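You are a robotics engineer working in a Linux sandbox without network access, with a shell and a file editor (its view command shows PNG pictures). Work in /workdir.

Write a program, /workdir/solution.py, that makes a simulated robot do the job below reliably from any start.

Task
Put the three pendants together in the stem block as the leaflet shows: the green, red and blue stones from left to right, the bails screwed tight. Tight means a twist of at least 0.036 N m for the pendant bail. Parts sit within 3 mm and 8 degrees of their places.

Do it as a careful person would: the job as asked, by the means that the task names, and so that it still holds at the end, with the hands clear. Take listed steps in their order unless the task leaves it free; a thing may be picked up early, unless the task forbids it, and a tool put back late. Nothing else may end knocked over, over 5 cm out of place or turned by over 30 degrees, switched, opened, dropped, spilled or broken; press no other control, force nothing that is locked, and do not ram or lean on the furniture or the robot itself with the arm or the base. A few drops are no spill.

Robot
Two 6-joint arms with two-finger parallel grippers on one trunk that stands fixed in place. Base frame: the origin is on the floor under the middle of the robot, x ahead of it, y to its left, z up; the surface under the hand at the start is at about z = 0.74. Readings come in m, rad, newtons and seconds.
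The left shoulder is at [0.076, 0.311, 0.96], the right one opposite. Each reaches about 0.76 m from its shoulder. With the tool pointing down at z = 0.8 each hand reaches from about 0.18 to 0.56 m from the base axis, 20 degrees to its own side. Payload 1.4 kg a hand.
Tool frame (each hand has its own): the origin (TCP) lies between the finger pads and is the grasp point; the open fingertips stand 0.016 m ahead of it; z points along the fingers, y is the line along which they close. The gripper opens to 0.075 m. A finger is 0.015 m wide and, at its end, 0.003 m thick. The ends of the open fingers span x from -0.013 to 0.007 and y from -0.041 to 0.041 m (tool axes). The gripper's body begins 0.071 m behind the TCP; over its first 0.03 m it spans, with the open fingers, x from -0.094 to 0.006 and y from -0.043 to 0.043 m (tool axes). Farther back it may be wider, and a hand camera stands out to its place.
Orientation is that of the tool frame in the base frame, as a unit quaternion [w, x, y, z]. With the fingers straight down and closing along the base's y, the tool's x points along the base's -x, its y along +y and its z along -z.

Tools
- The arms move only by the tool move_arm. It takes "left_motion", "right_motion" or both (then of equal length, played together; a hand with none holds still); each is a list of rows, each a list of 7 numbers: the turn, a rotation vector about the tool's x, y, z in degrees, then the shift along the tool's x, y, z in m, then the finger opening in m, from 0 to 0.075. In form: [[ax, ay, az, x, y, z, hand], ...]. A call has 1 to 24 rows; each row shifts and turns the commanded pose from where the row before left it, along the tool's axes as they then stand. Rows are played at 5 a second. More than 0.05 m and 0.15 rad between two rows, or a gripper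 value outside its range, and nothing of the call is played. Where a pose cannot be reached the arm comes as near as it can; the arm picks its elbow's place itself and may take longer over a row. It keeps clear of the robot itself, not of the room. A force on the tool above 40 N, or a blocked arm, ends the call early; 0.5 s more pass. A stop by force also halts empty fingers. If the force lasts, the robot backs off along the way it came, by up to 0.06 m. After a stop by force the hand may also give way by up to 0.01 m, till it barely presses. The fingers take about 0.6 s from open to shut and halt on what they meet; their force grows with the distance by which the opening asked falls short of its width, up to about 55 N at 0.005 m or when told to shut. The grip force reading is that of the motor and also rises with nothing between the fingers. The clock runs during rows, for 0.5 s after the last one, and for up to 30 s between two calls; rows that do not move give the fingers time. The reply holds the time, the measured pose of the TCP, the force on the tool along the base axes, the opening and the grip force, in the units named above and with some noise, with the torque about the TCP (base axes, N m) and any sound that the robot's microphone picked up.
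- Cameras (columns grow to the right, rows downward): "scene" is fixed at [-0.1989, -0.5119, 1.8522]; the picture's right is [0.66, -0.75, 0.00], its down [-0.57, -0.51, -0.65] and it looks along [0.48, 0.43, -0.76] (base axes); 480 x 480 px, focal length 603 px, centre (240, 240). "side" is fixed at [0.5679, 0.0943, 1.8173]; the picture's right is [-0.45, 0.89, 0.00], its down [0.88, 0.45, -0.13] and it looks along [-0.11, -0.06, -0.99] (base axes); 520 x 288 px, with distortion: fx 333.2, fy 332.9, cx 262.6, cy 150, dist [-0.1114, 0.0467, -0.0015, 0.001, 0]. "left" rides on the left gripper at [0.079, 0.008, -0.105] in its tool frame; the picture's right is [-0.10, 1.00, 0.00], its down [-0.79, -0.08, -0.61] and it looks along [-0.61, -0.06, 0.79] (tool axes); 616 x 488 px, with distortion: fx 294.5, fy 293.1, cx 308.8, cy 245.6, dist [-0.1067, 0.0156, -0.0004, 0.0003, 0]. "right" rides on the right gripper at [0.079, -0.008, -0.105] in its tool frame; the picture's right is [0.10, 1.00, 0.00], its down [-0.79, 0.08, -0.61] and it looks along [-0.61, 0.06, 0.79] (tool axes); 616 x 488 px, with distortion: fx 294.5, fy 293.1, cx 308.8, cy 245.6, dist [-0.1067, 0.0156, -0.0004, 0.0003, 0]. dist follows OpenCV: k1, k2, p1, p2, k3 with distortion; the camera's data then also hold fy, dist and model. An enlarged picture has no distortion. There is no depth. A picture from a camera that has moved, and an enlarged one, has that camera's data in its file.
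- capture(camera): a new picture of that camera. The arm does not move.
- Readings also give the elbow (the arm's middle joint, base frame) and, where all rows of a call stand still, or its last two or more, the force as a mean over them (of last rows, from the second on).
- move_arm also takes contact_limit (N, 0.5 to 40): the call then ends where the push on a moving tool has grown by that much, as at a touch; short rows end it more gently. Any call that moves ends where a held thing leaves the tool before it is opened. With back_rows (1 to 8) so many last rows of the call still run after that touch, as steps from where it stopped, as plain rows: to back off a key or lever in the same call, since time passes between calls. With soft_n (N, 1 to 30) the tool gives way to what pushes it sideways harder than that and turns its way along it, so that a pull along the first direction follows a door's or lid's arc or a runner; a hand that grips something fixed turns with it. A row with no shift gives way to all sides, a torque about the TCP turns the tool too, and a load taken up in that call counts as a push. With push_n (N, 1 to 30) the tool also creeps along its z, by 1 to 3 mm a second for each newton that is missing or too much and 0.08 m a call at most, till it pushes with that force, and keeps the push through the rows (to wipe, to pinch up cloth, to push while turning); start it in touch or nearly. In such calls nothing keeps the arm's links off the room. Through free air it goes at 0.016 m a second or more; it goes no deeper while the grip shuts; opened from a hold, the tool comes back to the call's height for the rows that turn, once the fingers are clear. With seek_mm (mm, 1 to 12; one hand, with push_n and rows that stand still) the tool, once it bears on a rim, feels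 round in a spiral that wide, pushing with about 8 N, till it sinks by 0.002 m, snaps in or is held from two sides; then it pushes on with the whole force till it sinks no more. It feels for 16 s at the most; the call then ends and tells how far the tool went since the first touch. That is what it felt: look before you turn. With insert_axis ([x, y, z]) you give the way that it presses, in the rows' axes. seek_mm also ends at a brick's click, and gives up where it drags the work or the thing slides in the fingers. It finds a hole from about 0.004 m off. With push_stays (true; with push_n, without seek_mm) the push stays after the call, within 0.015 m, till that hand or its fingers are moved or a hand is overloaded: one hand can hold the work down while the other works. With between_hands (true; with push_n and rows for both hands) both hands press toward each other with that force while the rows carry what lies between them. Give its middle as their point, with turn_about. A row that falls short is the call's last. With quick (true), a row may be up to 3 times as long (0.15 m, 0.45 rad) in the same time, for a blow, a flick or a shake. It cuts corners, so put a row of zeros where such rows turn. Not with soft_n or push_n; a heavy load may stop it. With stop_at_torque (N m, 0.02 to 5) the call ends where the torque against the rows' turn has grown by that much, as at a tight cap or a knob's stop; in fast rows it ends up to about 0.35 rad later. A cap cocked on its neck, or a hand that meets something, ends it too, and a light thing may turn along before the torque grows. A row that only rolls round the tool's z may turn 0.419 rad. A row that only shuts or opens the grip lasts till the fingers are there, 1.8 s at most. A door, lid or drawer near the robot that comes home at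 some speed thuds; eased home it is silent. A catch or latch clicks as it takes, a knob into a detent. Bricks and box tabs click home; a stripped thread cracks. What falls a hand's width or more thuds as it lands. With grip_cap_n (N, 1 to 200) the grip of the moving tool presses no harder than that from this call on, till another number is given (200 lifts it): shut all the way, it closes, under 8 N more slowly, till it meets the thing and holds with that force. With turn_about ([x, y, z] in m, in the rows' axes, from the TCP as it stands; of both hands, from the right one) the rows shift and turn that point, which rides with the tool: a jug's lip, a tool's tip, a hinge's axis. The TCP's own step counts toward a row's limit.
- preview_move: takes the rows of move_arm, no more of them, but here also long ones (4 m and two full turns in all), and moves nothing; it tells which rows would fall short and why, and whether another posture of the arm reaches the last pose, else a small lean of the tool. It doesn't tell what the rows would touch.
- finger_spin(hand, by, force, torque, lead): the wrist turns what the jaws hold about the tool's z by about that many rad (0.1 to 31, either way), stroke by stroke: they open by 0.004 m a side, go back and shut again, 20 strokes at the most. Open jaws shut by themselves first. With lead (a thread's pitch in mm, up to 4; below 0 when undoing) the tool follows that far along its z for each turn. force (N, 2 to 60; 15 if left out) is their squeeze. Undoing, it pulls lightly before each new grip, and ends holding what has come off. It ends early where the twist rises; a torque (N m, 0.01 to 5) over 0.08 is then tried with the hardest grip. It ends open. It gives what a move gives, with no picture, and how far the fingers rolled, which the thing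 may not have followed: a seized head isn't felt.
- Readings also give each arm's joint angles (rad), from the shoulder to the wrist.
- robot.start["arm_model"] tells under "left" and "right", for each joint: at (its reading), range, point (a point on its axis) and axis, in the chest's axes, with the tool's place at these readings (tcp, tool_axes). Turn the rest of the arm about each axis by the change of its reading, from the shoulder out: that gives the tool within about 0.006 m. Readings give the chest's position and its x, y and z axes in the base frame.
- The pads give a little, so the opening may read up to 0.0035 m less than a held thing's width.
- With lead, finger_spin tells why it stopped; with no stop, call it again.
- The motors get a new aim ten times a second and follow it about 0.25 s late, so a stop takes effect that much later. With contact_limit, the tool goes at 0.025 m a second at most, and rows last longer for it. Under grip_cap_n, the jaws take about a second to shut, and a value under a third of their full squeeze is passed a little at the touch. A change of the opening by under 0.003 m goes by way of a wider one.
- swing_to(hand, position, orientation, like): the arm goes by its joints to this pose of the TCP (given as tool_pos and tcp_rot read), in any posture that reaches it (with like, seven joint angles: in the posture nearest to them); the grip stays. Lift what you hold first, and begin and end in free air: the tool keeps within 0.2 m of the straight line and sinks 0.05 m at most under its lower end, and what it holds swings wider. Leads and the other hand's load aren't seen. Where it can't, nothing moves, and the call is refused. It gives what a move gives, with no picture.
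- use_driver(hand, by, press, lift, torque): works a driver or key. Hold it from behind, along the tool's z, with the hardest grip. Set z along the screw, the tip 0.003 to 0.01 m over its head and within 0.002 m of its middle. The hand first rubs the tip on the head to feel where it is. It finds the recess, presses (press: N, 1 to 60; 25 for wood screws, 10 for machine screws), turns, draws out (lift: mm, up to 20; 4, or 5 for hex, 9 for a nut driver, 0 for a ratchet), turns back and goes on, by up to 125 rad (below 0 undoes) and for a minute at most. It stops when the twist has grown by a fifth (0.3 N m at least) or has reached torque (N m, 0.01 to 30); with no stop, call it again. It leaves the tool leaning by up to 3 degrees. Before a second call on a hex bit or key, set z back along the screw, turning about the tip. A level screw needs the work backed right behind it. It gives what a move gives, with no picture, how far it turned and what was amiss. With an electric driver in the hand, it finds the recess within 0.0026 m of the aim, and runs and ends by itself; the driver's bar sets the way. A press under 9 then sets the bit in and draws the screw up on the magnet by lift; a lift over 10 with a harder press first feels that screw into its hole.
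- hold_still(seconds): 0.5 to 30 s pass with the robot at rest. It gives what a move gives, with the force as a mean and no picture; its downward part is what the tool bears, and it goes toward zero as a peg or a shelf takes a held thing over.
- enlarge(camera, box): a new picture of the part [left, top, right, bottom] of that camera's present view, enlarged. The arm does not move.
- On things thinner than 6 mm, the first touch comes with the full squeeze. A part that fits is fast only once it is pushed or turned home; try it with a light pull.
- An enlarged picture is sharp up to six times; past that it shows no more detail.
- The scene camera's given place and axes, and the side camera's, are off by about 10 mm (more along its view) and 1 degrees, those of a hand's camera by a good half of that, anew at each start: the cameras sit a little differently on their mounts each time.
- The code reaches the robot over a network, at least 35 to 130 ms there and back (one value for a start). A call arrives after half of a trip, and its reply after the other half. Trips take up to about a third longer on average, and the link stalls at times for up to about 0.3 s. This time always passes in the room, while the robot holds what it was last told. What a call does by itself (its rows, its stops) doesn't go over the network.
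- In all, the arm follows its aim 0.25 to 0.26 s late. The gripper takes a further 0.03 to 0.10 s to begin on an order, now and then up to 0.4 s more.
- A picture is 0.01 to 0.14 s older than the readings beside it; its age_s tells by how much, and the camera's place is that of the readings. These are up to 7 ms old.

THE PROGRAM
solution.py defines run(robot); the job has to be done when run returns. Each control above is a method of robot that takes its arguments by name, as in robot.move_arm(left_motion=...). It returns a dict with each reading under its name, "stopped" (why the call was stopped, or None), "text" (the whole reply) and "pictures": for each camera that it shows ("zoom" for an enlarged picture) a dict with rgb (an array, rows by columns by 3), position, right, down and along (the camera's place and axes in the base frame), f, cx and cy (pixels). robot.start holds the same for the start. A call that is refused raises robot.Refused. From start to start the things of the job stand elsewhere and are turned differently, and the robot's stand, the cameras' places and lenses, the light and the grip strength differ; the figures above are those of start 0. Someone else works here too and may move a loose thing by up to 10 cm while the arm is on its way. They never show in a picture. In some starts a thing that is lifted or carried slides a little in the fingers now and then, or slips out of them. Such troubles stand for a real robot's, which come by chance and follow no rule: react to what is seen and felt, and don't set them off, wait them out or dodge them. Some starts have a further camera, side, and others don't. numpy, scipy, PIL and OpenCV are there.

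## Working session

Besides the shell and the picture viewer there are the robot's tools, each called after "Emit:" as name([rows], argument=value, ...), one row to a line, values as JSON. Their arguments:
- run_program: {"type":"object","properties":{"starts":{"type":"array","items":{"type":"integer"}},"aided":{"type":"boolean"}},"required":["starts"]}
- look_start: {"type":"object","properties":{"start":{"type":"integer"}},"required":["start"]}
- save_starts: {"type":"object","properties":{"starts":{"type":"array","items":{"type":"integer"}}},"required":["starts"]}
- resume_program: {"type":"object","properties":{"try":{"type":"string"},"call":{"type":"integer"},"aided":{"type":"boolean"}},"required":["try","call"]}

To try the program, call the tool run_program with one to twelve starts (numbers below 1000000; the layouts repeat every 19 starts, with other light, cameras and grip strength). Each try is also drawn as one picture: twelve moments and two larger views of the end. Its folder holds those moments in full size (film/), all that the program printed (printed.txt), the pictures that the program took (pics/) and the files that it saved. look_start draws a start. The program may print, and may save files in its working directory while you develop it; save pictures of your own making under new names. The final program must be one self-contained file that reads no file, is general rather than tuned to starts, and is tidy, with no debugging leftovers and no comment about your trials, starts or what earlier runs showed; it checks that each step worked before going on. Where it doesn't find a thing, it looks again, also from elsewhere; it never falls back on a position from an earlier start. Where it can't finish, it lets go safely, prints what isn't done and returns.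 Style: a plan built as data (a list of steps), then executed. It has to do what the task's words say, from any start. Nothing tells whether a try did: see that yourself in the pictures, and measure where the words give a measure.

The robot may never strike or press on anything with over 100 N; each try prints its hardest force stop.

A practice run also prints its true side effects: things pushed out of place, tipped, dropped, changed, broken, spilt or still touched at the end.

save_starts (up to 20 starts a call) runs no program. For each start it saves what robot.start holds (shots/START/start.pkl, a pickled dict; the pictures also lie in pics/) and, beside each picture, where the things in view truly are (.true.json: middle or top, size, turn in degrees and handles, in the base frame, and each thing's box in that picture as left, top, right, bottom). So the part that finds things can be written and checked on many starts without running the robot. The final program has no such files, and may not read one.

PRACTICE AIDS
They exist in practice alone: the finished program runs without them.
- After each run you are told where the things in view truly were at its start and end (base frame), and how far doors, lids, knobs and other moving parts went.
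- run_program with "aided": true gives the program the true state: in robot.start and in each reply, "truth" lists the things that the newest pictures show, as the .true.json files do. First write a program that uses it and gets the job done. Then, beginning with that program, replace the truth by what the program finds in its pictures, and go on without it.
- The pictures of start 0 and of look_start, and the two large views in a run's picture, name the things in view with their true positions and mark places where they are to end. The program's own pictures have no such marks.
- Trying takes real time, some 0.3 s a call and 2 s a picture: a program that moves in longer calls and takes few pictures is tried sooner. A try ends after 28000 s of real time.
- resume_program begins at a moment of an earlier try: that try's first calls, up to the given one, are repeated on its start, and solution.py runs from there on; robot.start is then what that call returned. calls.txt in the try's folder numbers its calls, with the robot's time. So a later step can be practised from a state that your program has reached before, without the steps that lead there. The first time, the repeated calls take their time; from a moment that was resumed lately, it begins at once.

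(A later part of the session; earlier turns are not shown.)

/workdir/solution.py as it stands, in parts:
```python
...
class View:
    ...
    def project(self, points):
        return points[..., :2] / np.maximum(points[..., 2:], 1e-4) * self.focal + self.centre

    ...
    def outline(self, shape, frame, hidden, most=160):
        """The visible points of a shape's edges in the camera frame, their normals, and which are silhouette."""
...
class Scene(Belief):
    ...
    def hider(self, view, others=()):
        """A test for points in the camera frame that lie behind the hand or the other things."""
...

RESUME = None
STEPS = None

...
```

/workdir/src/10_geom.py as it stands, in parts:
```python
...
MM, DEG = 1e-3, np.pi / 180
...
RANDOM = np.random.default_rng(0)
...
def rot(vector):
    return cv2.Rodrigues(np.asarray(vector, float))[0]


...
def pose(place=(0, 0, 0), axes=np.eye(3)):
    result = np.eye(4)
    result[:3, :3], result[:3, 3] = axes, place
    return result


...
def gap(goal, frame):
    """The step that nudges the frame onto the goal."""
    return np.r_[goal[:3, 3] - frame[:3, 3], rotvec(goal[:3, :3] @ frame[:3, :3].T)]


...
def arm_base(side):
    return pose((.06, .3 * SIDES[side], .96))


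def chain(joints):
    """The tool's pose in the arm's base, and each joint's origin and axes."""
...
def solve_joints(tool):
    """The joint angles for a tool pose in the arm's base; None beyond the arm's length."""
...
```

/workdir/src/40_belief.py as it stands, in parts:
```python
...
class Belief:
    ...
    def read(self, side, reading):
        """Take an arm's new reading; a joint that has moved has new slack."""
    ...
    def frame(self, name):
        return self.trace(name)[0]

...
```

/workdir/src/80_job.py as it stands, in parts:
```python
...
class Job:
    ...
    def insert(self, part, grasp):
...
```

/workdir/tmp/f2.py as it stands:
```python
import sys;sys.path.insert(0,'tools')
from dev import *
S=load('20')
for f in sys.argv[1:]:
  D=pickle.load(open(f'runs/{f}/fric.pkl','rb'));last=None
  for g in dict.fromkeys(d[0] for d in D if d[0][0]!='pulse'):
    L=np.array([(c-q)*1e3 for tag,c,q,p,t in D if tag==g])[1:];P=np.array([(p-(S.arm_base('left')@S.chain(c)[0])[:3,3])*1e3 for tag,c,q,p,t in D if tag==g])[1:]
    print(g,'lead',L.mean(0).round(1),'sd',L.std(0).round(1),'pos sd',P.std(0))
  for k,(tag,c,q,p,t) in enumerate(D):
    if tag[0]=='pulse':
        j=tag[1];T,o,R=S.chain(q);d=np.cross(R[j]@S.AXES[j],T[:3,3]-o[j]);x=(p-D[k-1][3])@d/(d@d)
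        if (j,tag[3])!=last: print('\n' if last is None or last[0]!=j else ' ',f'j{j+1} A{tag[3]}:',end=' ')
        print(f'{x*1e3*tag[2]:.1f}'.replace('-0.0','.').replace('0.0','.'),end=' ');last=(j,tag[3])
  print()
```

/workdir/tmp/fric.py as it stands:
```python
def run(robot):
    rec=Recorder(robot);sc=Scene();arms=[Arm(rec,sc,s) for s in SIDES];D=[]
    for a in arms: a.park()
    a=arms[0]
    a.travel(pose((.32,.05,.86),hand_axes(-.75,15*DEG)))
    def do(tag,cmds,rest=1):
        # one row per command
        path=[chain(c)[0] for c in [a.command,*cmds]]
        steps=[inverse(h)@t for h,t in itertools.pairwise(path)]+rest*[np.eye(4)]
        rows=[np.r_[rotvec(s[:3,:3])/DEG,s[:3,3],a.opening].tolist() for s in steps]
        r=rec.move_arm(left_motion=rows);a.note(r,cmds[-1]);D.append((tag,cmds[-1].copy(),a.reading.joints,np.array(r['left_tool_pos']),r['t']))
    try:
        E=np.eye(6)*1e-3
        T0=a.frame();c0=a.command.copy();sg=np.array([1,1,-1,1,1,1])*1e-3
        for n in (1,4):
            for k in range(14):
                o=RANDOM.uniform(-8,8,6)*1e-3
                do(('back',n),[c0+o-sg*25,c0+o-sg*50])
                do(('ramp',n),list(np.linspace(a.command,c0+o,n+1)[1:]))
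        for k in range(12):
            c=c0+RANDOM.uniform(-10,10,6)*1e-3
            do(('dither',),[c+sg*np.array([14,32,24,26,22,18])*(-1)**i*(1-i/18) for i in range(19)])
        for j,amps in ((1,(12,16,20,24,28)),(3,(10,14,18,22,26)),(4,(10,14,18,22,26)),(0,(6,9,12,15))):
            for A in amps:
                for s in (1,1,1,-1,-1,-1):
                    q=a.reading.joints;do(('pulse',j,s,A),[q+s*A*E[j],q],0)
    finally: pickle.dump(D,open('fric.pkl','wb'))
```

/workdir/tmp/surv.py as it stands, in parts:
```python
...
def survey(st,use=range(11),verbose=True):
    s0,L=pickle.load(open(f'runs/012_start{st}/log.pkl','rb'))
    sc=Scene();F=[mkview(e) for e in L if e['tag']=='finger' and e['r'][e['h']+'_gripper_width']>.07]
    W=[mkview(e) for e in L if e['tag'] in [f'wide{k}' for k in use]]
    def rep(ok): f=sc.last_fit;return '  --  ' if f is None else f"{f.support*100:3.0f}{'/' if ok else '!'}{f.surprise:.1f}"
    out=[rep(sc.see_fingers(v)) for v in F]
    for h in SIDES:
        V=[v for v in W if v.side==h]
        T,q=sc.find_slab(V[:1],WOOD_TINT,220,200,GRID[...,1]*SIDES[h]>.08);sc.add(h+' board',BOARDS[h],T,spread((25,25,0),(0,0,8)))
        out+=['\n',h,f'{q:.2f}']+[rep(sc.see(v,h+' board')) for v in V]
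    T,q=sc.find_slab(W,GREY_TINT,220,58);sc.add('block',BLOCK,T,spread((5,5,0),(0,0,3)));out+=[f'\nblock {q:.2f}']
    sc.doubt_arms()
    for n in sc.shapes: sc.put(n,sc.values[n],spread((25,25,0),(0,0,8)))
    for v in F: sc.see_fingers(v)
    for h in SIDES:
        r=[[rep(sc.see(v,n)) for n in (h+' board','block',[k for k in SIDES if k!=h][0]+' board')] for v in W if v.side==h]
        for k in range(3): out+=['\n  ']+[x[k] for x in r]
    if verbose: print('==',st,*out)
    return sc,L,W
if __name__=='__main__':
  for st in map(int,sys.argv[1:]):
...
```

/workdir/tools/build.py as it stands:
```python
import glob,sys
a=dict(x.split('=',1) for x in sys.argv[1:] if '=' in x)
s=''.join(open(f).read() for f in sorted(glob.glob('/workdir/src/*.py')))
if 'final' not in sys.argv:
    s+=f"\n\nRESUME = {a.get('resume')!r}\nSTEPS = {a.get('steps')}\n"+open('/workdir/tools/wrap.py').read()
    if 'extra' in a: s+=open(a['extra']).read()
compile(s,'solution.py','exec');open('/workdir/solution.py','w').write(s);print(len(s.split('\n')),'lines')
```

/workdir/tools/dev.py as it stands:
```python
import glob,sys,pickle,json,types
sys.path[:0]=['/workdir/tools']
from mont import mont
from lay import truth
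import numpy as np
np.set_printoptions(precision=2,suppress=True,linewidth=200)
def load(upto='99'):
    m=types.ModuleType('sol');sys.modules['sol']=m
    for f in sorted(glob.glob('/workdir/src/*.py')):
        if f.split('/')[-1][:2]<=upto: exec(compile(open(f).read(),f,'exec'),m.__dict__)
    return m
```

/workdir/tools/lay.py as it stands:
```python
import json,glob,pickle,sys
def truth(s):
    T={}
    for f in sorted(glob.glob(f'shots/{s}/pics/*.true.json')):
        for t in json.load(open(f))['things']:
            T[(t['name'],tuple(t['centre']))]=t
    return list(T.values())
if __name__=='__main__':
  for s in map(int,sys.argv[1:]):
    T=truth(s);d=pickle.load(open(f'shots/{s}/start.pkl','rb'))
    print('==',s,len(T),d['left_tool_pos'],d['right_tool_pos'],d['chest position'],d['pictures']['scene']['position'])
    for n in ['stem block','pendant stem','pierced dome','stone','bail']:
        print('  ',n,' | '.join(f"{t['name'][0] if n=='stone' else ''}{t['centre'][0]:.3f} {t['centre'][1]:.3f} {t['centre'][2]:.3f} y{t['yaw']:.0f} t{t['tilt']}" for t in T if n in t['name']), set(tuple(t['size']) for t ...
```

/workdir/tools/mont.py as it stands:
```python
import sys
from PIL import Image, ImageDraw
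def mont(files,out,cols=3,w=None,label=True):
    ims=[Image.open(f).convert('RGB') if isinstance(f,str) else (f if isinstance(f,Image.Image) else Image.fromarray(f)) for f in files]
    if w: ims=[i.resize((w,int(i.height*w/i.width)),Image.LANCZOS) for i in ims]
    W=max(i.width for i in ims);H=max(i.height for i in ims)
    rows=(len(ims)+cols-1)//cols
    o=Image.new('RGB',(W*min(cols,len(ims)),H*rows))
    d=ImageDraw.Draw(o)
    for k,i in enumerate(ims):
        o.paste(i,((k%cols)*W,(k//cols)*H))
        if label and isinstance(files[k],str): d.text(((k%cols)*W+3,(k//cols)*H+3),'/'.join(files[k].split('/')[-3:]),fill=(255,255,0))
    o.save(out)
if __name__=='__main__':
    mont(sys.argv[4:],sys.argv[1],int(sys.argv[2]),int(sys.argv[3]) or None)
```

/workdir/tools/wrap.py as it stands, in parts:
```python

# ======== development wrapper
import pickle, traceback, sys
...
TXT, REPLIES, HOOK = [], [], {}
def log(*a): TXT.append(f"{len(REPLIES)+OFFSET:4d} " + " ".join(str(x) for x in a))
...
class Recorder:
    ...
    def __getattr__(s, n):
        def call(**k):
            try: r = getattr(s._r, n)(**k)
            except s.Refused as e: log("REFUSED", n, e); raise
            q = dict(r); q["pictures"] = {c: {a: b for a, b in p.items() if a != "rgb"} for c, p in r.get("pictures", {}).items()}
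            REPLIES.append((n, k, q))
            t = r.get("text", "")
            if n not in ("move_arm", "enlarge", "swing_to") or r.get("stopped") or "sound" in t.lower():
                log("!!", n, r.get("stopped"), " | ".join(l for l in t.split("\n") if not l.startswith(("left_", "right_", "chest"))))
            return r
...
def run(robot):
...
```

```bash
cd /workdir && python tmp/f2.py 015_start1 015_start2
```

```text
('back', 1) lead [ -4.1 -13.3   8.4 -10.4  -8.8  -7.4] sd [1.5 2.2 2.5 2.9 2.8 2. ] pos sd [0.42 0.52 0.51]
('ramp', 1) lead [  5.   13.7 -12.2   8.    6.9   6.4] sd [1.6 3.6 5.3 4.1 2.6 2.4] pos sd [0.66 0.39 0.62]
('back', 4) lead [ -4.9 -13.3   9.  -10.1  -7.7  -6.4] sd [1.3 1.8 2.7 3.3 2.  1.8] pos sd [0.39 0.48 0.5 ]
('ramp', 4) lead [ 4.1 10.  -9.5  6.4  8.7  8.1] sd [1.5 2.8 3.4 3.3 2.2 2.1] pos sd [0.4  0.24 0.36]
('dither',) lead [ 0.5 -3.7  2.7 -2.7  0.2 -0.9] sd [0.9 1.  1.5 1.2 1.  1.4] pos sd [0.45 0.37 0.36]

 j2 A12: 0.9 1.0 0.5 -0.3 0.3 0.1   j2 A16: 1.2 1.3 0.2 -0.1 -0.2 0.3   j2 A20: 6.1 3.5 3.5 0.9 0.5 -0.6   j2 A24: 4.6 4.5 6.7 -0.4 0.6 2.5   j2 A28: 10.8 5.0 5.4 0.9 1.5 2.0 
 j4 A10: 5.5 4.0 2.3 -0.3 0.3 0.3   j4 A14: 1.7 3.8 3.8 2.9 3.2 1.7   j4 A18: 10.5 6.1 6.1 0.3 1.2 3.5   j4 A22: 6.4 9.0 9.3 6.1 1.2 2.3   j4 A26: 4.6 9.5 9.3 1.7 4.6 4.9 
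 j5 A10: 1.3 0.4 1.7 1.3 1.7 1.7   j5 A14: 1.7 1.7 . -1.7 2.1 2.6   j5 A18: -0.4 2.1 0.9 -2.6 1.7 0.9   j5 A22: 0.9 4.3 5.1 5.5 5.5 4.3   j5 A26: 4.7 6.0 0.4 8.1 4.3 2.5 
 j1 A6: 0.4 -2.0 -0.4 . . 1.2   j1 A9: 0.4 . -0.4 2.4 2.7 0.6   j1 A12: -1.0 -1.2 -0.8 3.5 3.3 .   j1 A15: -1.0 -1.0 0.4 1.6 2.3 4.1 
('back', 1) lead [ -5.  -17.2   8.   -7.4  -7.3  -4.9] sd [2.1 3.1 3.9 3.7 1.6 1.9] pos sd [0.5  0.94 1.05]
('ramp', 1) lead [  2.3  12.6 -13.2   9.2   7.4   7.7] sd [3.5 3.6 3.8 3.6 3.6 3.4] pos sd [0.72 0.86 0.72]
('back', 4) lead [ -3.6 -15.6   9.2  -8.4  -7.1  -6.9] sd [1.5 2.9 3.9 4.1 1.7 3.3] pos sd [0.55 0.45 0.57]
('ramp', 4) lead [  2.4  10.8 -10.6   7.5   9.4   8.1] sd [1.5 3.2 5.2 4.3 1.8 1.2] pos sd [0.58 0.56 0.46]
('dither',) lead [ 0.7 -5.   2.3 -1.7  1.3  0.3] sd [0.9 1.4 1.8 2.2 1.1 1.4] pos sd [0.42 0.38 0.63]

 j2 A12: 1.0 -0.5 2.5 -0.3 0.7 -0.2   j2 A16: 1.9 1.1 2.7 0.1 0.1 -0.4   j2 A20: 10.3 4.7 3.8 0.9 0.8 -0.2   j2 A24: 7.1 8.2 6.5 -0.5 0.1 0.1   j2 A28: 9.5 2.4 6.0 -0.4 0.8 -0.1 
 j4 A10: 7.5 . 1.4 . 3.5 0.6   j4 A14: 2.0 5.8 5.8 4.9 6.9 3.8   j4 A18: 2.6 6.1 7.2 3.5 2.6 2.6   j4 A22: 5.2 9.8 5.8 -1.7 3.8 4.1   j4 A26: 7.8 5.2 4.6 9.6 12.5 9.0 
 j5 A10: -0.8 1.7 0.4 2.6 1.3 -4.2   j5 A14: -0.4 7.2 3.4 0.4 2.5 0.4   j5 A18: 3.4 5.1 1.7 -1.3 0.9 4.6   j5 A22: . 7.2 10.2 . 7.2 6.3   j5 A26: 3.0 3.0 4.2 1.3 7.7 5.9 
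 j1 A6: -0.4 -0.4 -1.0 0.6 0.4 0.8   j1 A9: -0.4 -0.4 1.4 2.7 -0.4 0.6   j1 A12: 0.6 . 0.4 4.3 2.5 0.2   j1 A15: 0.8 . 2.5 3.5 3.9 1.2 
```

```bash
cd /workdir && cat > tmp/f4.py <<'E'
import sys;sys.path.insert(0,'tools')
from dev import *
from scipy.spatial.transform import Rotation as R
S=load('20')
Ts=[];E=[];EJ=[];C=[]
for f in ('015_start1','015_start2'):
  D=pickle.load(open(f'runs/{f}/fric.pkl','rb'));Ef=[]
  for g in (('ramp',4),('ramp',1),('back',4),('back',1)):
    d=[x for x in D if x[0]==g][1:]
    T=[S.chain(x[1])[0] for x in d];e=np.array([np.r_[x[3]-(S.arm_base('left')@t)[:3,3],S.gap(S.chain(x[2])[0],t)[3:]] for x,t in zip(d,T)])
    Ts+=T;Ef+=list(e-e.mean(0));C+=[x[1] for x in d];ej=np.array([x[2]-x[1] for x in d]);EJ+=list(ej-ej.mean(0))
  E.append(np.array(Ef))
print('corr between starts',[np.corrcoef(E[0][:,k],E[1][:,k])[0,1].round(2) for k in range(6)])
E=np.concatenate(E);EJ=np.array(EJ);C=np.array(C);print(E.std(0)*1e3);print(np.corrcoef(EJ.T))
Rs=R.from_matrix([t[:3,:3] for t in Ts])
def test(n,Q):
    p=(Q*Rs.inv()).as_rotvec();print(n,p.std(0)*1e3,[np.corrcoef(p[:,k],E[:,3+k])[0,1].round(2) for k in range(3)])
test('quat2',R.from_quat(Rs.as_quat().round(2)));test('rotvec2',R.from_rotvec(Rs.as_rotvec().round(2)))
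U,_,V=np.linalg.svd(Rs.as_matrix().round(2));test('mat2',R.from_matrix(U@V))
for o in('xyz','ZYZ','XYZ'):
    test(o,R.from_euler(o,Rs.as_euler(o).round(2)));test(o+'deg',R.from_euler(o,Rs.as_euler(o,degrees=True).round(),degrees=True))
print('lag1',[np.corrcoef(E[1:,k],E[:-1,k])[0,1].round(2) for k in range(6)])
for j in range(6):
    per=np.geomspace(.003,.05,200);a=[abs(np.mean(EJ[:,j]*np.exp(2j*np.pi*C[:,j]/p)))/EJ[:,j].std() for p in per];print(j,per[np.argmax(a)].round(4),max(a).round(2))
E
python tmp/f4.py
```

```text
corr between starts [np.float64(-0.01), np.float64(0.32), np.float64(-0.05), np.float64(0.22), np.float64(0.05), np.float64(0.04)]
[0.54 0.6  0.63 2.48 2.37 2.21]
[[ 1.    0.    0.14 -0.18 -0.61 -0.46]
 [ 0.    1.   -0.75  0.5   0.07  0.15]
 [ 0.14 -0.75  1.   -0.83 -0.15 -0.14]
 [-0.18  0.5  -0.83  1.    0.13  0.03]
 [-0.61  0.07 -0.15  0.13  1.    0.37]
 [-0.46  0.15 -0.14  0.03  0.37  1.  ]]
quat2 [6.32 5.44 5.53] [np.float64(0.02), np.float64(-0.12), np.float64(-0.12)]
rotvec2 [2.1  2.85 1.69] [np.float64(0.17), np.float64(-0.13), np.float64(-0.2)]
mat2 [2.08 1.99 1.77] [np.float64(0.03), np.float64(-0.08), np.float64(-0.23)]
xyz [2.6  2.93 2.85] [np.float64(0.15), np.float64(-0.12), np.float64(-0.06)]
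xyzdeg [4.53 4.98 4.68] [np.float64(-0.07), np.float64(0.08), np.float64(-0.06)]
ZYZ [2.25 2.1  3.43] [np.float64(-0.14), np.float64(0.0), np.float64(-0.01)]
ZYZdeg [3.92 3.27 7.39] [np.float64(-0.1), np.float64(-0.06), np.float64(0.05)]
XYZ [3.18 2.85 2.77] [np.float64(-0.14), np.float64(-0.04), np.float64(0.03)]
XYZdeg [4.96 4.92 4.89] [np.float64(0.02), np.float64(-0.14), np.float64(-0.05)]
lag1 [np.float64(-0.09), np.float64(0.11), np.float64(-0.06), np.float64(-0.13), np.float64(-0.21), np.float64(0.04)]
0 0.0039 0.22
1 0.0101 0.21
2 0.0127 0.18
3 0.0056 0.21
4 0.0042 0.21
5 0.0038 0.25
```

```bash
cd /workdir && cat >> tmp/f4.py <<'E'
print('spectral')
P=np.array([t[:3,3] for t in Ts]);n=len(P)//2
def spec(name,x,e,lo,hi):
    per=np.geomspace(lo,hi,600);e=np.atleast_2d(e.T).T
    a=[np.sqrt(np.mean([np.sum(abs((e[s]*np.exp(2j*np.pi*x[s]/p)[:,None]).mean(0)/e[s].std(0))**2) for s in (slice(0,n),slice(n,None))])) for p in per];print(name,per[np.argmax(a)].round(5),max(a).round(2),np.median(a).round(2))
for k in range(3): spec('p%d'%k,P[:,k],E[:,k],.0003,.005)
for k in range(3): spec('eul%d'%k,Rs.as_euler('xyz')[:,k],E[:,3:],.003,.03)
for k in range(4): spec('q%d'%k,Rs.as_quat(canonical=True)[:,k],E[:,3:],.0015,.015)
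for k in range(3): spec('rv%d'%k,Rs.as_rotvec()[:,k],E[:,3:],.003,.03)
E
python tmp/f4.py | sed -n '/spectral/,$p'; ls runs/00[6-9]*/ | head -40
```

```text
spectral
p0 0.00372 0.3 0.14
p1 0.00034 0.26 0.13
p2 0.00042 0.26 0.12
eul0 0.00444 0.36 0.23
eul1 0.01579 0.39 0.24
eul2 0.01258 0.36 0.23
q0 0.00583 0.32 0.24
q1 0.00343 0.33 0.2
q2 0.00261 0.39 0.22
q3 0.00187 0.38 0.24
rv0 0.00324 0.31 0.22
rv1 0.00815 0.34 0.25
rv2 0.00746 0.38 0.24
runs/006_start9/:
calls.txt
film
film.png
log.pkl
log.txt
pics
printed.txt
solution.py

runs/007_start9/:
calls.txt
film
film.png
log.pkl
log.txt
pics
printed.txt
solution.py

runs/008_start9/:
calls.txt
film
film.png
log.pkl
log.txt
pics
printed.txt
solution.py

runs/009_start2/:
calls.txt
film
film.png
log.pkl
log.txt
pics
printed.txt
solution.py
```

```bash
cd /workdir && python - <<'E'
s=open('tmp/fric.py').read()
s=s.replace("r['t']))","r))")
a=s.index('        T0=a.frame()');b=s.index('    finally')
s=s[:a]+'''        c0=a.command.copy();T0=chain(c0)[0];sg=np.array([1,1,-1,1,1,1])*1e-3
        H=rot(-.75*Z)
        def at(d): return solve_joints(pose(H@np.array(d,float)*MM)@T0)
        for k in range(7):
            do(('back',4),[c0-sg*25,c0-sg*50])
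            do(('ramp',4),list(np.linspace(a.command,c0,5)[1:]))
        for rnd in (0,1):
          for k in range(10):
            o=RANDOM.uniform(-3,3,3)*rnd;w=np.array([6,6,10])
            do(('tback',rnd),[at(o+w/2),at(o+w)])
            do(('tramp',rnd),[at(o+w*f) for f in (.75,.5,.25,0)])
        for k in range(10):
            o=RANDOM.uniform(-3,3,3)
            do(('tdither',),[at(o+np.array([9*(-1)**i,4*(-1)**(i//2),6*(-1)**(i//2+1)])*(1-i/20)) for i in range(21)])
        o=np.zeros(3);do(('zero',),[at(o)])
        for j in range(3):
            for s in (1,-1):
                for k in range(26): o=o+np.eye(3)[j]*s*.4;do(('tstep',j,s),[at(o)],0)
        do(('zero',),[a.reading.joints])
        for k in range(30): do(('step',3,1),[a.command+E[3]*1.5],0)
'''+s[b:]
open('tmp/fric.py','w').write(s)
E
python tools/build.py extra=tmp/fric.py
cat > tmp/f2.py <<'E'
import sys;sys.path.insert(0,'tools')
from dev import *
S=load('20');H=S.rot(-.75*S.Z)
for f in sys.argv[1:]:
  D=pickle.load(open(f'runs/{f}/fric.pkl','rb'));last=None
  for g in dict.fromkeys(d[0] for d in D if d[0][0]!='zero'):
    L=np.array([(c-q)*1e3 for tag,c,q,p,t in D if tag==g])[1:];P=np.array([(p-(S.arm_base('left')@S.chain(c)[0])[:3,3])*1e3 for tag,c,q,p,t in D if tag==g])[1:]@H
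    if 'step' not in g[0]: print(g,'lead',L.mean(0).round(1),'sd',L.std(0).round(1),'pos',P.mean(0),'sd',P.std(0))
    elif g[0]=='tstep':
        P=np.array([d[3] for d in D if d[0]==g])@H;print(g);print((np.diff(P,axis=0).T*1e4).round().astype(int))
    else:
        d=[x for x in D if x[0]==g];tq=[]
        for tag,c,q,p,r in d:
            T,o,R=S.chain(q);ax=np.einsum('jab,jb->ja',R,S.AXES);tq.append(np.c_[np.cross(ax,T[:3,3]-o),ax]@np.r_[r['left_force'],r['left_torque']])
        print((np.array(tq).T*100).round().astype(int));print((np.array([x[2][3]-d[0][2][3] for x in d])*1e3).round().astype(int))
E
```

```text
1405 lines
```

Emit:
run_program(starts=[1])

```text
start 1: the program ran to its end; ended at 279 s after 257 calls; force stops 0; side effects: none; picture: runs/016_start1/film.png
truly, at the start (base frame, m): stem block middle [0.535, 0.009, 0.75], turned -118.0 degrees; pendant stem middle [0.595, 0.34, 0.774], turned -90.0 degrees; pierced dome middle [0.53, 0.34, 0.765], turned -90.0 degrees; green stone bead middle [0.591, 0.152, 0.746], turned 122.0 degrees; pierced dome middle [0.554, -0.198, 0.767], turned -98.0 degrees; pendant stem middle [0.595, 0.27, 0.774], turned -90.0 degrees; pierced dome middle [0.53, 0.27, 0.765], turned -90.0 degrees; red stone bead middle [0.481, 0.4, 0.746], turned 105.0 degrees; pierced dome middle [0.544, -0.267, 0.767], turned -98.0 degrees; pendant stem middle [0.595, 0.2, 0.774], turned -90.0 degrees; pierced dome middle [0.53, 0.2, 0.765], turned -90.0 degrees; blue stone bead middle [0.555, 0.388, 0.746], turned -13.0 degrees; pierced dome middle [0.534, -0.336, 0.767], turned -98.0 degrees; pendant bail middle [0.506, -0.204, 0.761], turned 8.0 degrees; pendant bail middle [0.452, -0.214,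 0.761], turned 30.0 degrees; pendant bail middle [0.499, -0.287, 0.761], turned -120.0 degrees
truly, at the end (base frame, m): stem block middle [0.535, 0.009, 0.75], turned -118.0 degrees; pendant stem middle [0.595, 0.34, 0.774], turned -90.0 degrees; pierced dome middle [0.53, 0.34, 0.765], turned -90.0 degrees; pierced dome middle [0.554, -0.198, 0.767], turned -98.0 degrees; pendant stem middle [0.595, 0.27, 0.774], turned -90.0 degrees; pierced dome middle [0.53, 0.27, 0.765], turned -90.0 degrees; red stone bead middle [0.481, 0.4, 0.746], turned 105.0 degrees; pierced dome middle [0.544, -0.267, 0.767], turned -98.0 degrees; pendant stem middle [0.595, 0.2, 0.774], turned -90.0 degrees; pierced dome middle [0.53, 0.2, 0.765], turned -90.0 degrees; blue stone bead middle [0.555, 0.388, 0.746], turned -13.0 degrees; pierced dome middle [0.534, -0.336, 0.767], turned -98.0 degrees; pendant bail middle [0.506, -0.204, 0.761], turned 8.0 degrees; pendant bail middle [0.452, -0.214, 0.761], turned 30.0 degrees; pendant bail middle [0.499, -0.287, 0.761], turned -120.0 degrees; stone board middle [0.53, 0.27, 0.752], turned -90.0 degrees
```

```bash
cd /workdir && python tmp/f2.py 016_start1
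```

```text
('back', 4) lead [ -5.  -12.6   8.9 -11.   -6.4  -4. ] sd [0.9 1.2 2.2 2.1 1.7 2.4] pos [-0.55  2.84 -2.5 ] sd [0.25 0.08 0.2 ]
('ramp', 4) lead [  4.   12.2 -12.8   9.2   9.5   8.1] sd [1.4 1.6 2.2 3.8 2.2 0.9] pos [-1.12 -2.52  1.21] sd [0.43 0.53 0.41]
('tback', 0) lead [  5.1  11.  -15.   12.    5.2  -5.9] sd [1.  1.3 1.7 0.9 0.  0.5] pos [-1.14 -3.06  0.33] sd [0.47 0.28 0.3 ]
('tramp', 0) lead [-4.2  4.3  5.5 -6.   7.8  4.6] sd [1.  1.  2.2 1.7 0.  1. ] pos [1.11 0.23 3.08] sd [0.41 0.26 0.27]
('tback', 1) lead [  4.2   6.4 -15.   11.    3.3  -5.6] sd [1.9 5.5 2.1 1.5 1.1 2. ] pos [-1.69 -2.37 -1.32] sd [0.84 0.76 2.02]
('tramp', 1) lead [-4.1 -0.1  6.1 -6.2  7.   4.4] sd [0.6 5.3 1.5 1.2 0.8 0.7] pos [0.65 0.48 1.51] sd [0.75 0.33 1.97]
('tdither',) lead [ 0.1  1.8 -7.4  3.7  3.3 -1.3] sd [0.8 1.6 1.9 1.8 1.  0.7] pos [-1.66 -0.6  -1.33] sd [0.22 0.21 0.35]
('tstep', 0, 1)
[[-1  1 -1  0  0  0  1  1  3  2  7  0 22  1  0 13  0  4  6 11  0  9  1 11  0]
 [ 1  1 -1  3  0 -1  1 -1  1  1  0  0 -3  1  0  2  0  0 -1 -1  0  1  0  1  0]
 [ 0 -1  0  0  0  0 -1  1  1 -2  7  0 11  0  0  1  0  1  3 -1  1  2  0  0  0]]
('tstep', 0, -1)
[[  1   1   0   0  -1   1  -1   0  -1   0 -17  -1 -19   0  -1 -11  -1 -15  -7  -4   0   0 -15   0  -5]
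 [ -1   1  -1   0   1   4  -2  -1   0   0   2  -1   0   1  -1  -1   1   1   0   1   0   0   3  -1  -1]
 [  1   0   1   0   0   1  -1   1  -1   0 -14   0 -12  -1   0 -10  -1  -6   5  -3   0   0  -5   1   4]]
('tstep', 1, 1)
[[-1  0 -1 -4  0 -1 -1  0  0  0 -1  0  1 -1 -1  0 -1 -2  0  0  1 -1  2  0  0]
 [ 5  0  1  2  0 10  1  1 12  0  1  3  5 16  1  0  5  6  6  0  8  1  9  0  0]
 [-2  0  1  2  0  2  0  0 -2  0 -1  0  2  1  0  0  0 -4  1  0 -2  0  3  0  0]]
('tstep', 1, -1)
[[  1   0   1   0  -1   0   0   0   0   0   0  -2   0   0   0   1   0   0   0  -1  -1   0   0   0   1]
 [  1   0  -2   0  -1  -6   0  -3   0  -3   0  -6   0  -1 -11  -1   0 -10   0  -1 -11  -1  -1  -1 -18]
 [  0   1   0   0   0   1   0   0   0   0   0  -2   0   1  -1   1   0   1   0   0   0   0   1   0  -1]]
('tstep', 2, 1)
[[  0   1   0   0   0   1   0   0  -6   0   1  -1  -1 -11   1  -1   0   1  -3   0   1   0  -1   0   0]
 [  1  -1   0   0   0  -1   0   0   0   0  -1   1   3  -3   1   0   0   0  -1   0   0   1   0   1   0]
 [  0   0   1   1   0   2   0   1   3   0   1   4   3  -1   0  15   0   1   7   3   1   2   3   7   1]]
('tstep', 2, -1)
[[ 0  1  1  0  0  0  1  0  0 -1  6  0  6  0  0  0  9  0  7 -1  0  5  0 -1  8]
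 [ 0 -1 -1  0  0  0 -1  0  0 -1 -4  0 -1  0  0  0  1  0  0  3  0 -4  0  4  0]
 [ 0  1  1  0  0  0  0  0  0  0  1  0 -1  0  0  0 -1  0 -1  1  0  0 -1  0 -3]]
[[   3   10   36   17   22    4    7   11   24   -3   -3   32   26   -9   12    9   -9  -22    9    1  -43    0    6   30  -10   22   10   30   10   -6]
 [ -39  -47    1  -46   21   -5  -12  -40  -31   40   26    0  -37  -10  -21   13   -4    1  -37   24  -20  -29    5   18   -5  -15  -23   21  -51   -8]
 [ -77 -109  -27 -120   -7  -51  -61 -102  -67   58   35  -34 -127  -56  -49    1  -48  -46  -60   16  -71  -78    6  -19  -25  -34  -40   18 -111  -25]
 [ -43  -65  -24  -77  -20  -43  -46  -66  -36   26   15  -34  -90  -42  -32   -7  -41  -43  -32   -2  -53  -53    0  -28  -17  -24  -25    1  -70  -21]
 [   3    4   18   10   10    3    6    5   10   -1    1   15   14   -5    4    3   -4  -10    3    2  -22   -2    5   15   -5   10    6   15    1   -2]
 [   0   -2   -5   -1   -4   -6   -2   -2    0   -1   -3   -5   -5    7    4   -2    0    7   -4    0    7    5    0   -4   -1   -3   -4   -9    4   -3]]
[ 0  0  0  0  5  5  5  5  5 12 12 12 12 12 17 17 17 17 24 24 24 24 30 30 30 30 33 33 33 38]
```

```bash
cd /workdir && cat > tools/replay.py <<'E'
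"""replay.py RUN calls... [cur] [w=..] [k=..] [cols=..] [crop=name]: overlays of the fits at these calls"""
import sys,os;sys.path.insert(0,'/workdir/tools')
from dev import *
import cv2
from PIL import Image
class Stop(BaseException): pass
def replay(run,upto=10**9,cur=False,hook=None,pre=None):
    d=f'/workdir/runs/{run}';start,R=pickle.load(open(d+'/log.pkl','rb'))
    src=open(d+'/solution.py').read()
    if cur:
        k=src.index('\nRESUME = ');k2=src.index('# ======== development')
        src=''.join(open(f).read() for f in sorted(glob.glob('/workdir/src/*.py')))+src[k:k2]+open('/workdir/tools/wrap.py').read()
    m=types.ModuleType('sol');sys.modules['sol']=m;exec(compile(src,'sol','exec'),m.__dict__)
    m.time=types.SimpleNamespace(sleep=lambda s:None,process_time=m.time.process_time)
    class Robot:
        class Refused(Exception): pass
        n=0
        def __getattr__(s,name):
            def call(**k):
                if s.n>=len(R) or s.n+m.OFFSET>=upto: raise Stop
                n,_,r=R[s.n];s.n+=1
                if n!=name: print('diverged at',s.n+m.OFFSET);raise Stop
                r=dict(r);r['pictures']={c:dict(p,rgb=np.array(Image.open(pic(s.n,c)).convert('RGB'))) for c,p in r['pictures'].items()}
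                return r
            return call
    def pic(n,c):
        f=f'{d}/pics/{n+m.OFFSET:03d}_{c}.png'
        return f if os.path.exists(f) else f'{d}/pics/{n:03d}_{c}.png'
    rb=Robot();rb.start=start;m.HOOK['fit']=(lambda *a:hook(m,rb.n+m.OFFSET,*a)) if hook else (lambda *a:None)
    if pre: pre(m)
    try: m.run(rb)
    except Stop: pass
    return m
def draw(v,items,k=2):
    im=cv2.resize(np.clip(255*(v.rgb/255)**.7,0,255).astype(np.uint8),None,fx=k,fy=k,interpolation=cv2.INTER_CUBIC)
    for pts,col in items:
        for u in v.project(pts): cv2.circle(im,tuple(np.round(((u+.5)*k-.5)*16).astype(int).tolist()),14,col,-1,cv2.LINE_AA,4)
    return im
if __name__=='__main__':
    o=dict(x.split('=') for x in sys.argv if '=' in x);calls=[int(x) for x in sys.argv[2:] if x.isdigit()];V={}
    def hook(m,n,sc,view,name,exp,f):
        if n in calls:
            h=sc.hider(view,[x for x in sc.shapes if x!=name]);ok=f.support>=.55 and f.surprise<=5
            V.setdefault(n,(view,[]))[1].append((view.outline(sc.shapes[name],f.frame,h,120)[0],(0,255,0) if ok else (255,0,0)))
    m=replay(sys.argv[1],max(calls),'cur' in sys.argv,hook)
    ims=[]
    for n in calls:
        if n in V: im=draw(*V[n],int(o.get('k',2)))
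        else: im=np.array(Image.open(f'/workdir/runs/{sys.argv[1]}/pics/{n:03d}_zoom.png').convert('RGB').resize((1232,976)))
        c=float(o.get('crop',1));H,W=im.shape[:2];im=im[int(H*(1-c)/2):int(H*(1+c)/2),int(W*(1-c)/2):int(W*(1+c)/2)].copy()
        cv2.putText(im,str(n),(5,25),0,.8,(255,255,0),2);ims.append(im)
    mont(ims,'/workdir/tmp/m.png',int(o.get('cols',3)),int(o.get('w',600)))
    if 'log' in sys.argv: print('\n'.join(m.TXT[-int(o.get('n',40)):]))
E
time python tools/replay.py 013_start1 52 55 67 124 158 166 crop=.6
```

```text
survey
  File "sol", line 849, in look
  File "sol", line 1290, in call
  File "/workdir/tools/replay.py", line 23, in call
    r=dict(r);r['pictures']={c:dict(p,rgb=np.array(Image.open(pic(s.n,c)).convert('RGB'))) for c,p in r['pictures'].items()}
                                                   ~~~~~~~~~~^^^^^^^^^^^^
    fp = builtins.open(filename, "rb")
FileNotFoundError: [Errno 2] No such file or directory: '/workdir/runs/013_start1/pics/006_zoom.png'
Traceback (most recent call last):
  File "/workdir/tools/replay.py", line 49, in <module>
    else: im=np.array(Image.open(f'/workdir/runs/{sys.argv[1]}/pics/{n:03d}_zoom.png').convert('RGB').resize((1232,976)))
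                      ~~~~~~~~~~^^^^^^^^^^^^^^^^^^^^^^^^^^^^^^^^^^^^^^^^^^^^^^^^^^^^^^
FileNotFoundError: [Errno 2] No such file or directory: '/workdir/runs/013_start1/pics/052_zoom.png'

real	0m0.392s
user	0m0.548s
sys	0m0.048s
```

View /workdir/tmp/m.png

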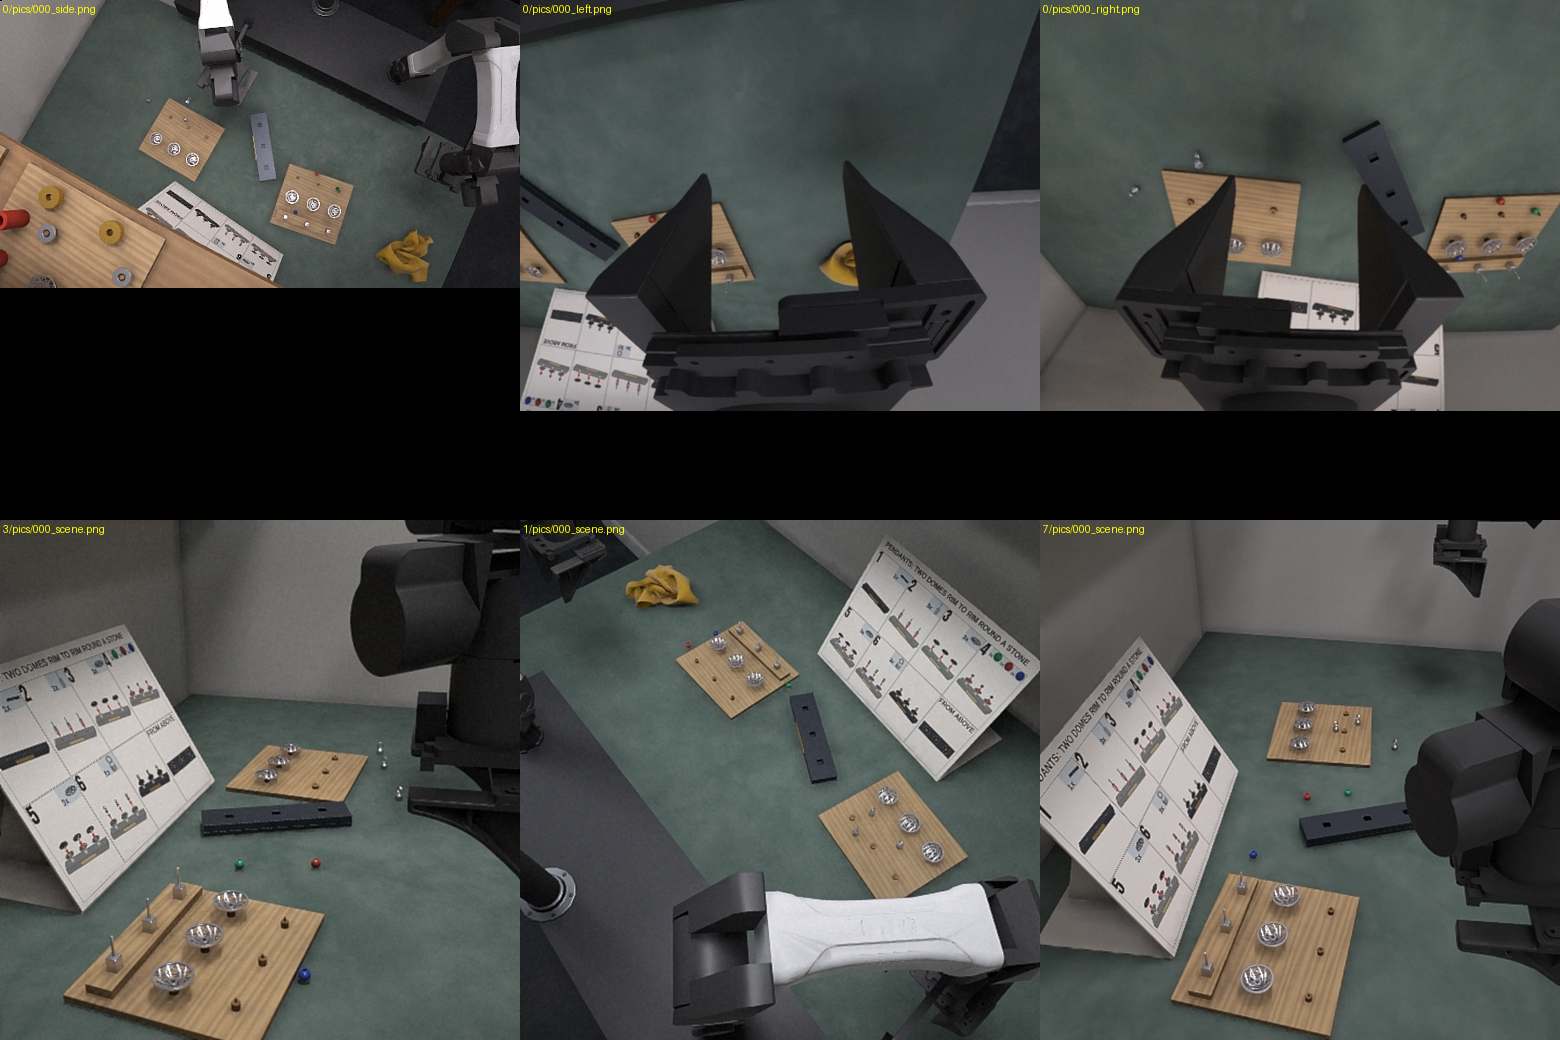

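```bash
cd /workdir && ls runs/013_start1/pics/*.png | xargs -n1 basename | tr '\n' ' '; grep -c enlarge runs/013_start1/calls.txt; head -8 runs/013_start1/calls.txt; ls -la runs/013_start1; du -sh runs/012_start0/log.pkl; ls -ld --time-style=full-iso runs/01[3-6]*1/solution.py runs/01[3-6]*1/film.png
```

```text
000_left.png 000_right.png 000_scene.png 000_side.png 007_zoom.png 009_zoom.png 011_zoom.png 014_zoom.png 016_zoom.png 018_zoom.png 020_zoom.png 022_zoom.png 025_zoom.png 027_zoom.png 029_zoom.png 033_zoom.png 035_zoom.png 037_zoom.png 040_zoom.png 042_zoom.png 044_zoom.png 046_zoom.png 048_zoom.png 051_zoom.png 053_zoom.png 055_zoom.png 059_zoom.png 063_zoom.png 066_zoom.png 071_zoom.png 075_zoom.png 079_zoom.png 083_zoom.png 092_zoom.png 126_zoom.png 131_zoom.png 139_zoom.png 147_zoom.png 151_zoom.png 154_zoom.png 162_zoom.png 170_zoom.png 177_zoom.png 185_zoom.png 194_zoom.png 196_zoom.png 199_zoom.png 203_zoom.png 210_zoom.png 214_zoom.png 220_zoom.png 224_zoom.png 231_zoom.png 239_zoom.png 246_zoom.png 253_zoom.png 258_zoom.png 260_zoom.png 263_zoom.png 55
1 0.8 s swing_to
2 2.8 s move_arm
3 3.6 s swing_to
4 6.2 s move_arm
5 7.4 s swing_to
6 7.4 s enlarge
7 8.6 s swing_to
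8 8.7 s enlarge
total 5832
drwxr-xr-x  4 agent agent    4096 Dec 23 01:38 .
drwxr-xr-x 31 agent agent    4096 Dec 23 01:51 ..
-rw-r--r--  1 agent agent    4581 Jan  1  1970 calls.txt
drwxr-xr-x  2 agent agent    4096 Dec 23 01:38 film
-rw-r--r--  1 agent agent 1077913 Jan  1  1970 film.png
-rw-r--r--  1 agent agent 3350814 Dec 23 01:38 log.pkl
-rw-r--r--  1 agent agent   31183 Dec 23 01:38 log.txt
drwxr-xr-x  2 agent agent    4096 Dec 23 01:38 pics
-rw-r--r--  1 agent agent     190 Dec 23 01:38 printed.txt
-rw-r--r--  1 agent agent   68142 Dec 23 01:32 solution.py
-rw-r--r--  1 agent agent   65315 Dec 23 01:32 state00.pkl
-rw-r--r--  1 agent agent   93561 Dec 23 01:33 state01.pkl
-rw-r--r--  1 agent agent  309575 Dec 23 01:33 state02.pkl
-rw-r--r--  1 agent agent  309575 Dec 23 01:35 state03.pkl
-rw-r--r--  1 agent agent  309416 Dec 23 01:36 state06.pkl
-rw-r--r--  1 agent agent  309430 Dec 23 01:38 state09.pkl
57M	runs/012_start0/log.pkl
-rw-r--r-- 1 agent agent 1077913 1970-01-01 00:00:00.000000000 +0000 runs/013_start1/film.png
-rw-r--r-- 1 agent agent   68142 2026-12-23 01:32:06.692728474 +0000 runs/013_start1/solution.py
-rw-r--r-- 1 agent agent  977139 1970-01-01 00:00:00.000000000 +0000 runs/014_start1/film.png
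-rw-r--r-- 1 agent agent   69546 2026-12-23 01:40:58.248285412 +0000 runs/014_start1/solution.py
-rw-r--r-- 1 agent agent  998361 1970-01-01 00:00:00.000000000 +0000 runs/015_start1/film.png
-rw-r--r-- 1 agent agent   69555 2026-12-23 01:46:09.027568979 +0000 runs/015_start1/solution.py
-rw-r--r-- 1 agent agent  988986 1970-01-01 00:00:00.000000000 +0000 runs/016_start1/film.png
-rw-r--r-- 1 agent agent   69843 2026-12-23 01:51:09.572135695 +0000 runs/016_start1/solution.py
```

```bash
cd /workdir && python - <<'E'
s=open('tools/replay.py').read()
s=s.replace("""        f=f'{d}/pics/{n+m.OFFSET:03d}_{c}.png'
        return f if os.path.exists(f) else f'{d}/pics/{n:03d}_{c}.png'
""","""        return files[n]
    ns=[k+1 for k,x in enumerate(R) if x[0]=='enlarge']
    files=m.FILES=dict(zip(ns,sorted(glob.glob(d+'/pics/*_zoom.png'),key=lambda f:int(f.split('/')[-1].split('_')[0]))[-len(ns):]))
""")
s=s.replace("Image.open(f'/workdir/runs/{sys.argv[1]}/pics/{n:03d}_zoom.png')","Image.open(m.FILES[n-m.OFFSET])")
open('tools/replay.py','w').write(s)
E
time python tools/replay.py 013_start1 52 55 67 124 158 166 crop=.6
```

```text
real	0m24.021s
user	0m39.744s
sys	0m0.238s
```

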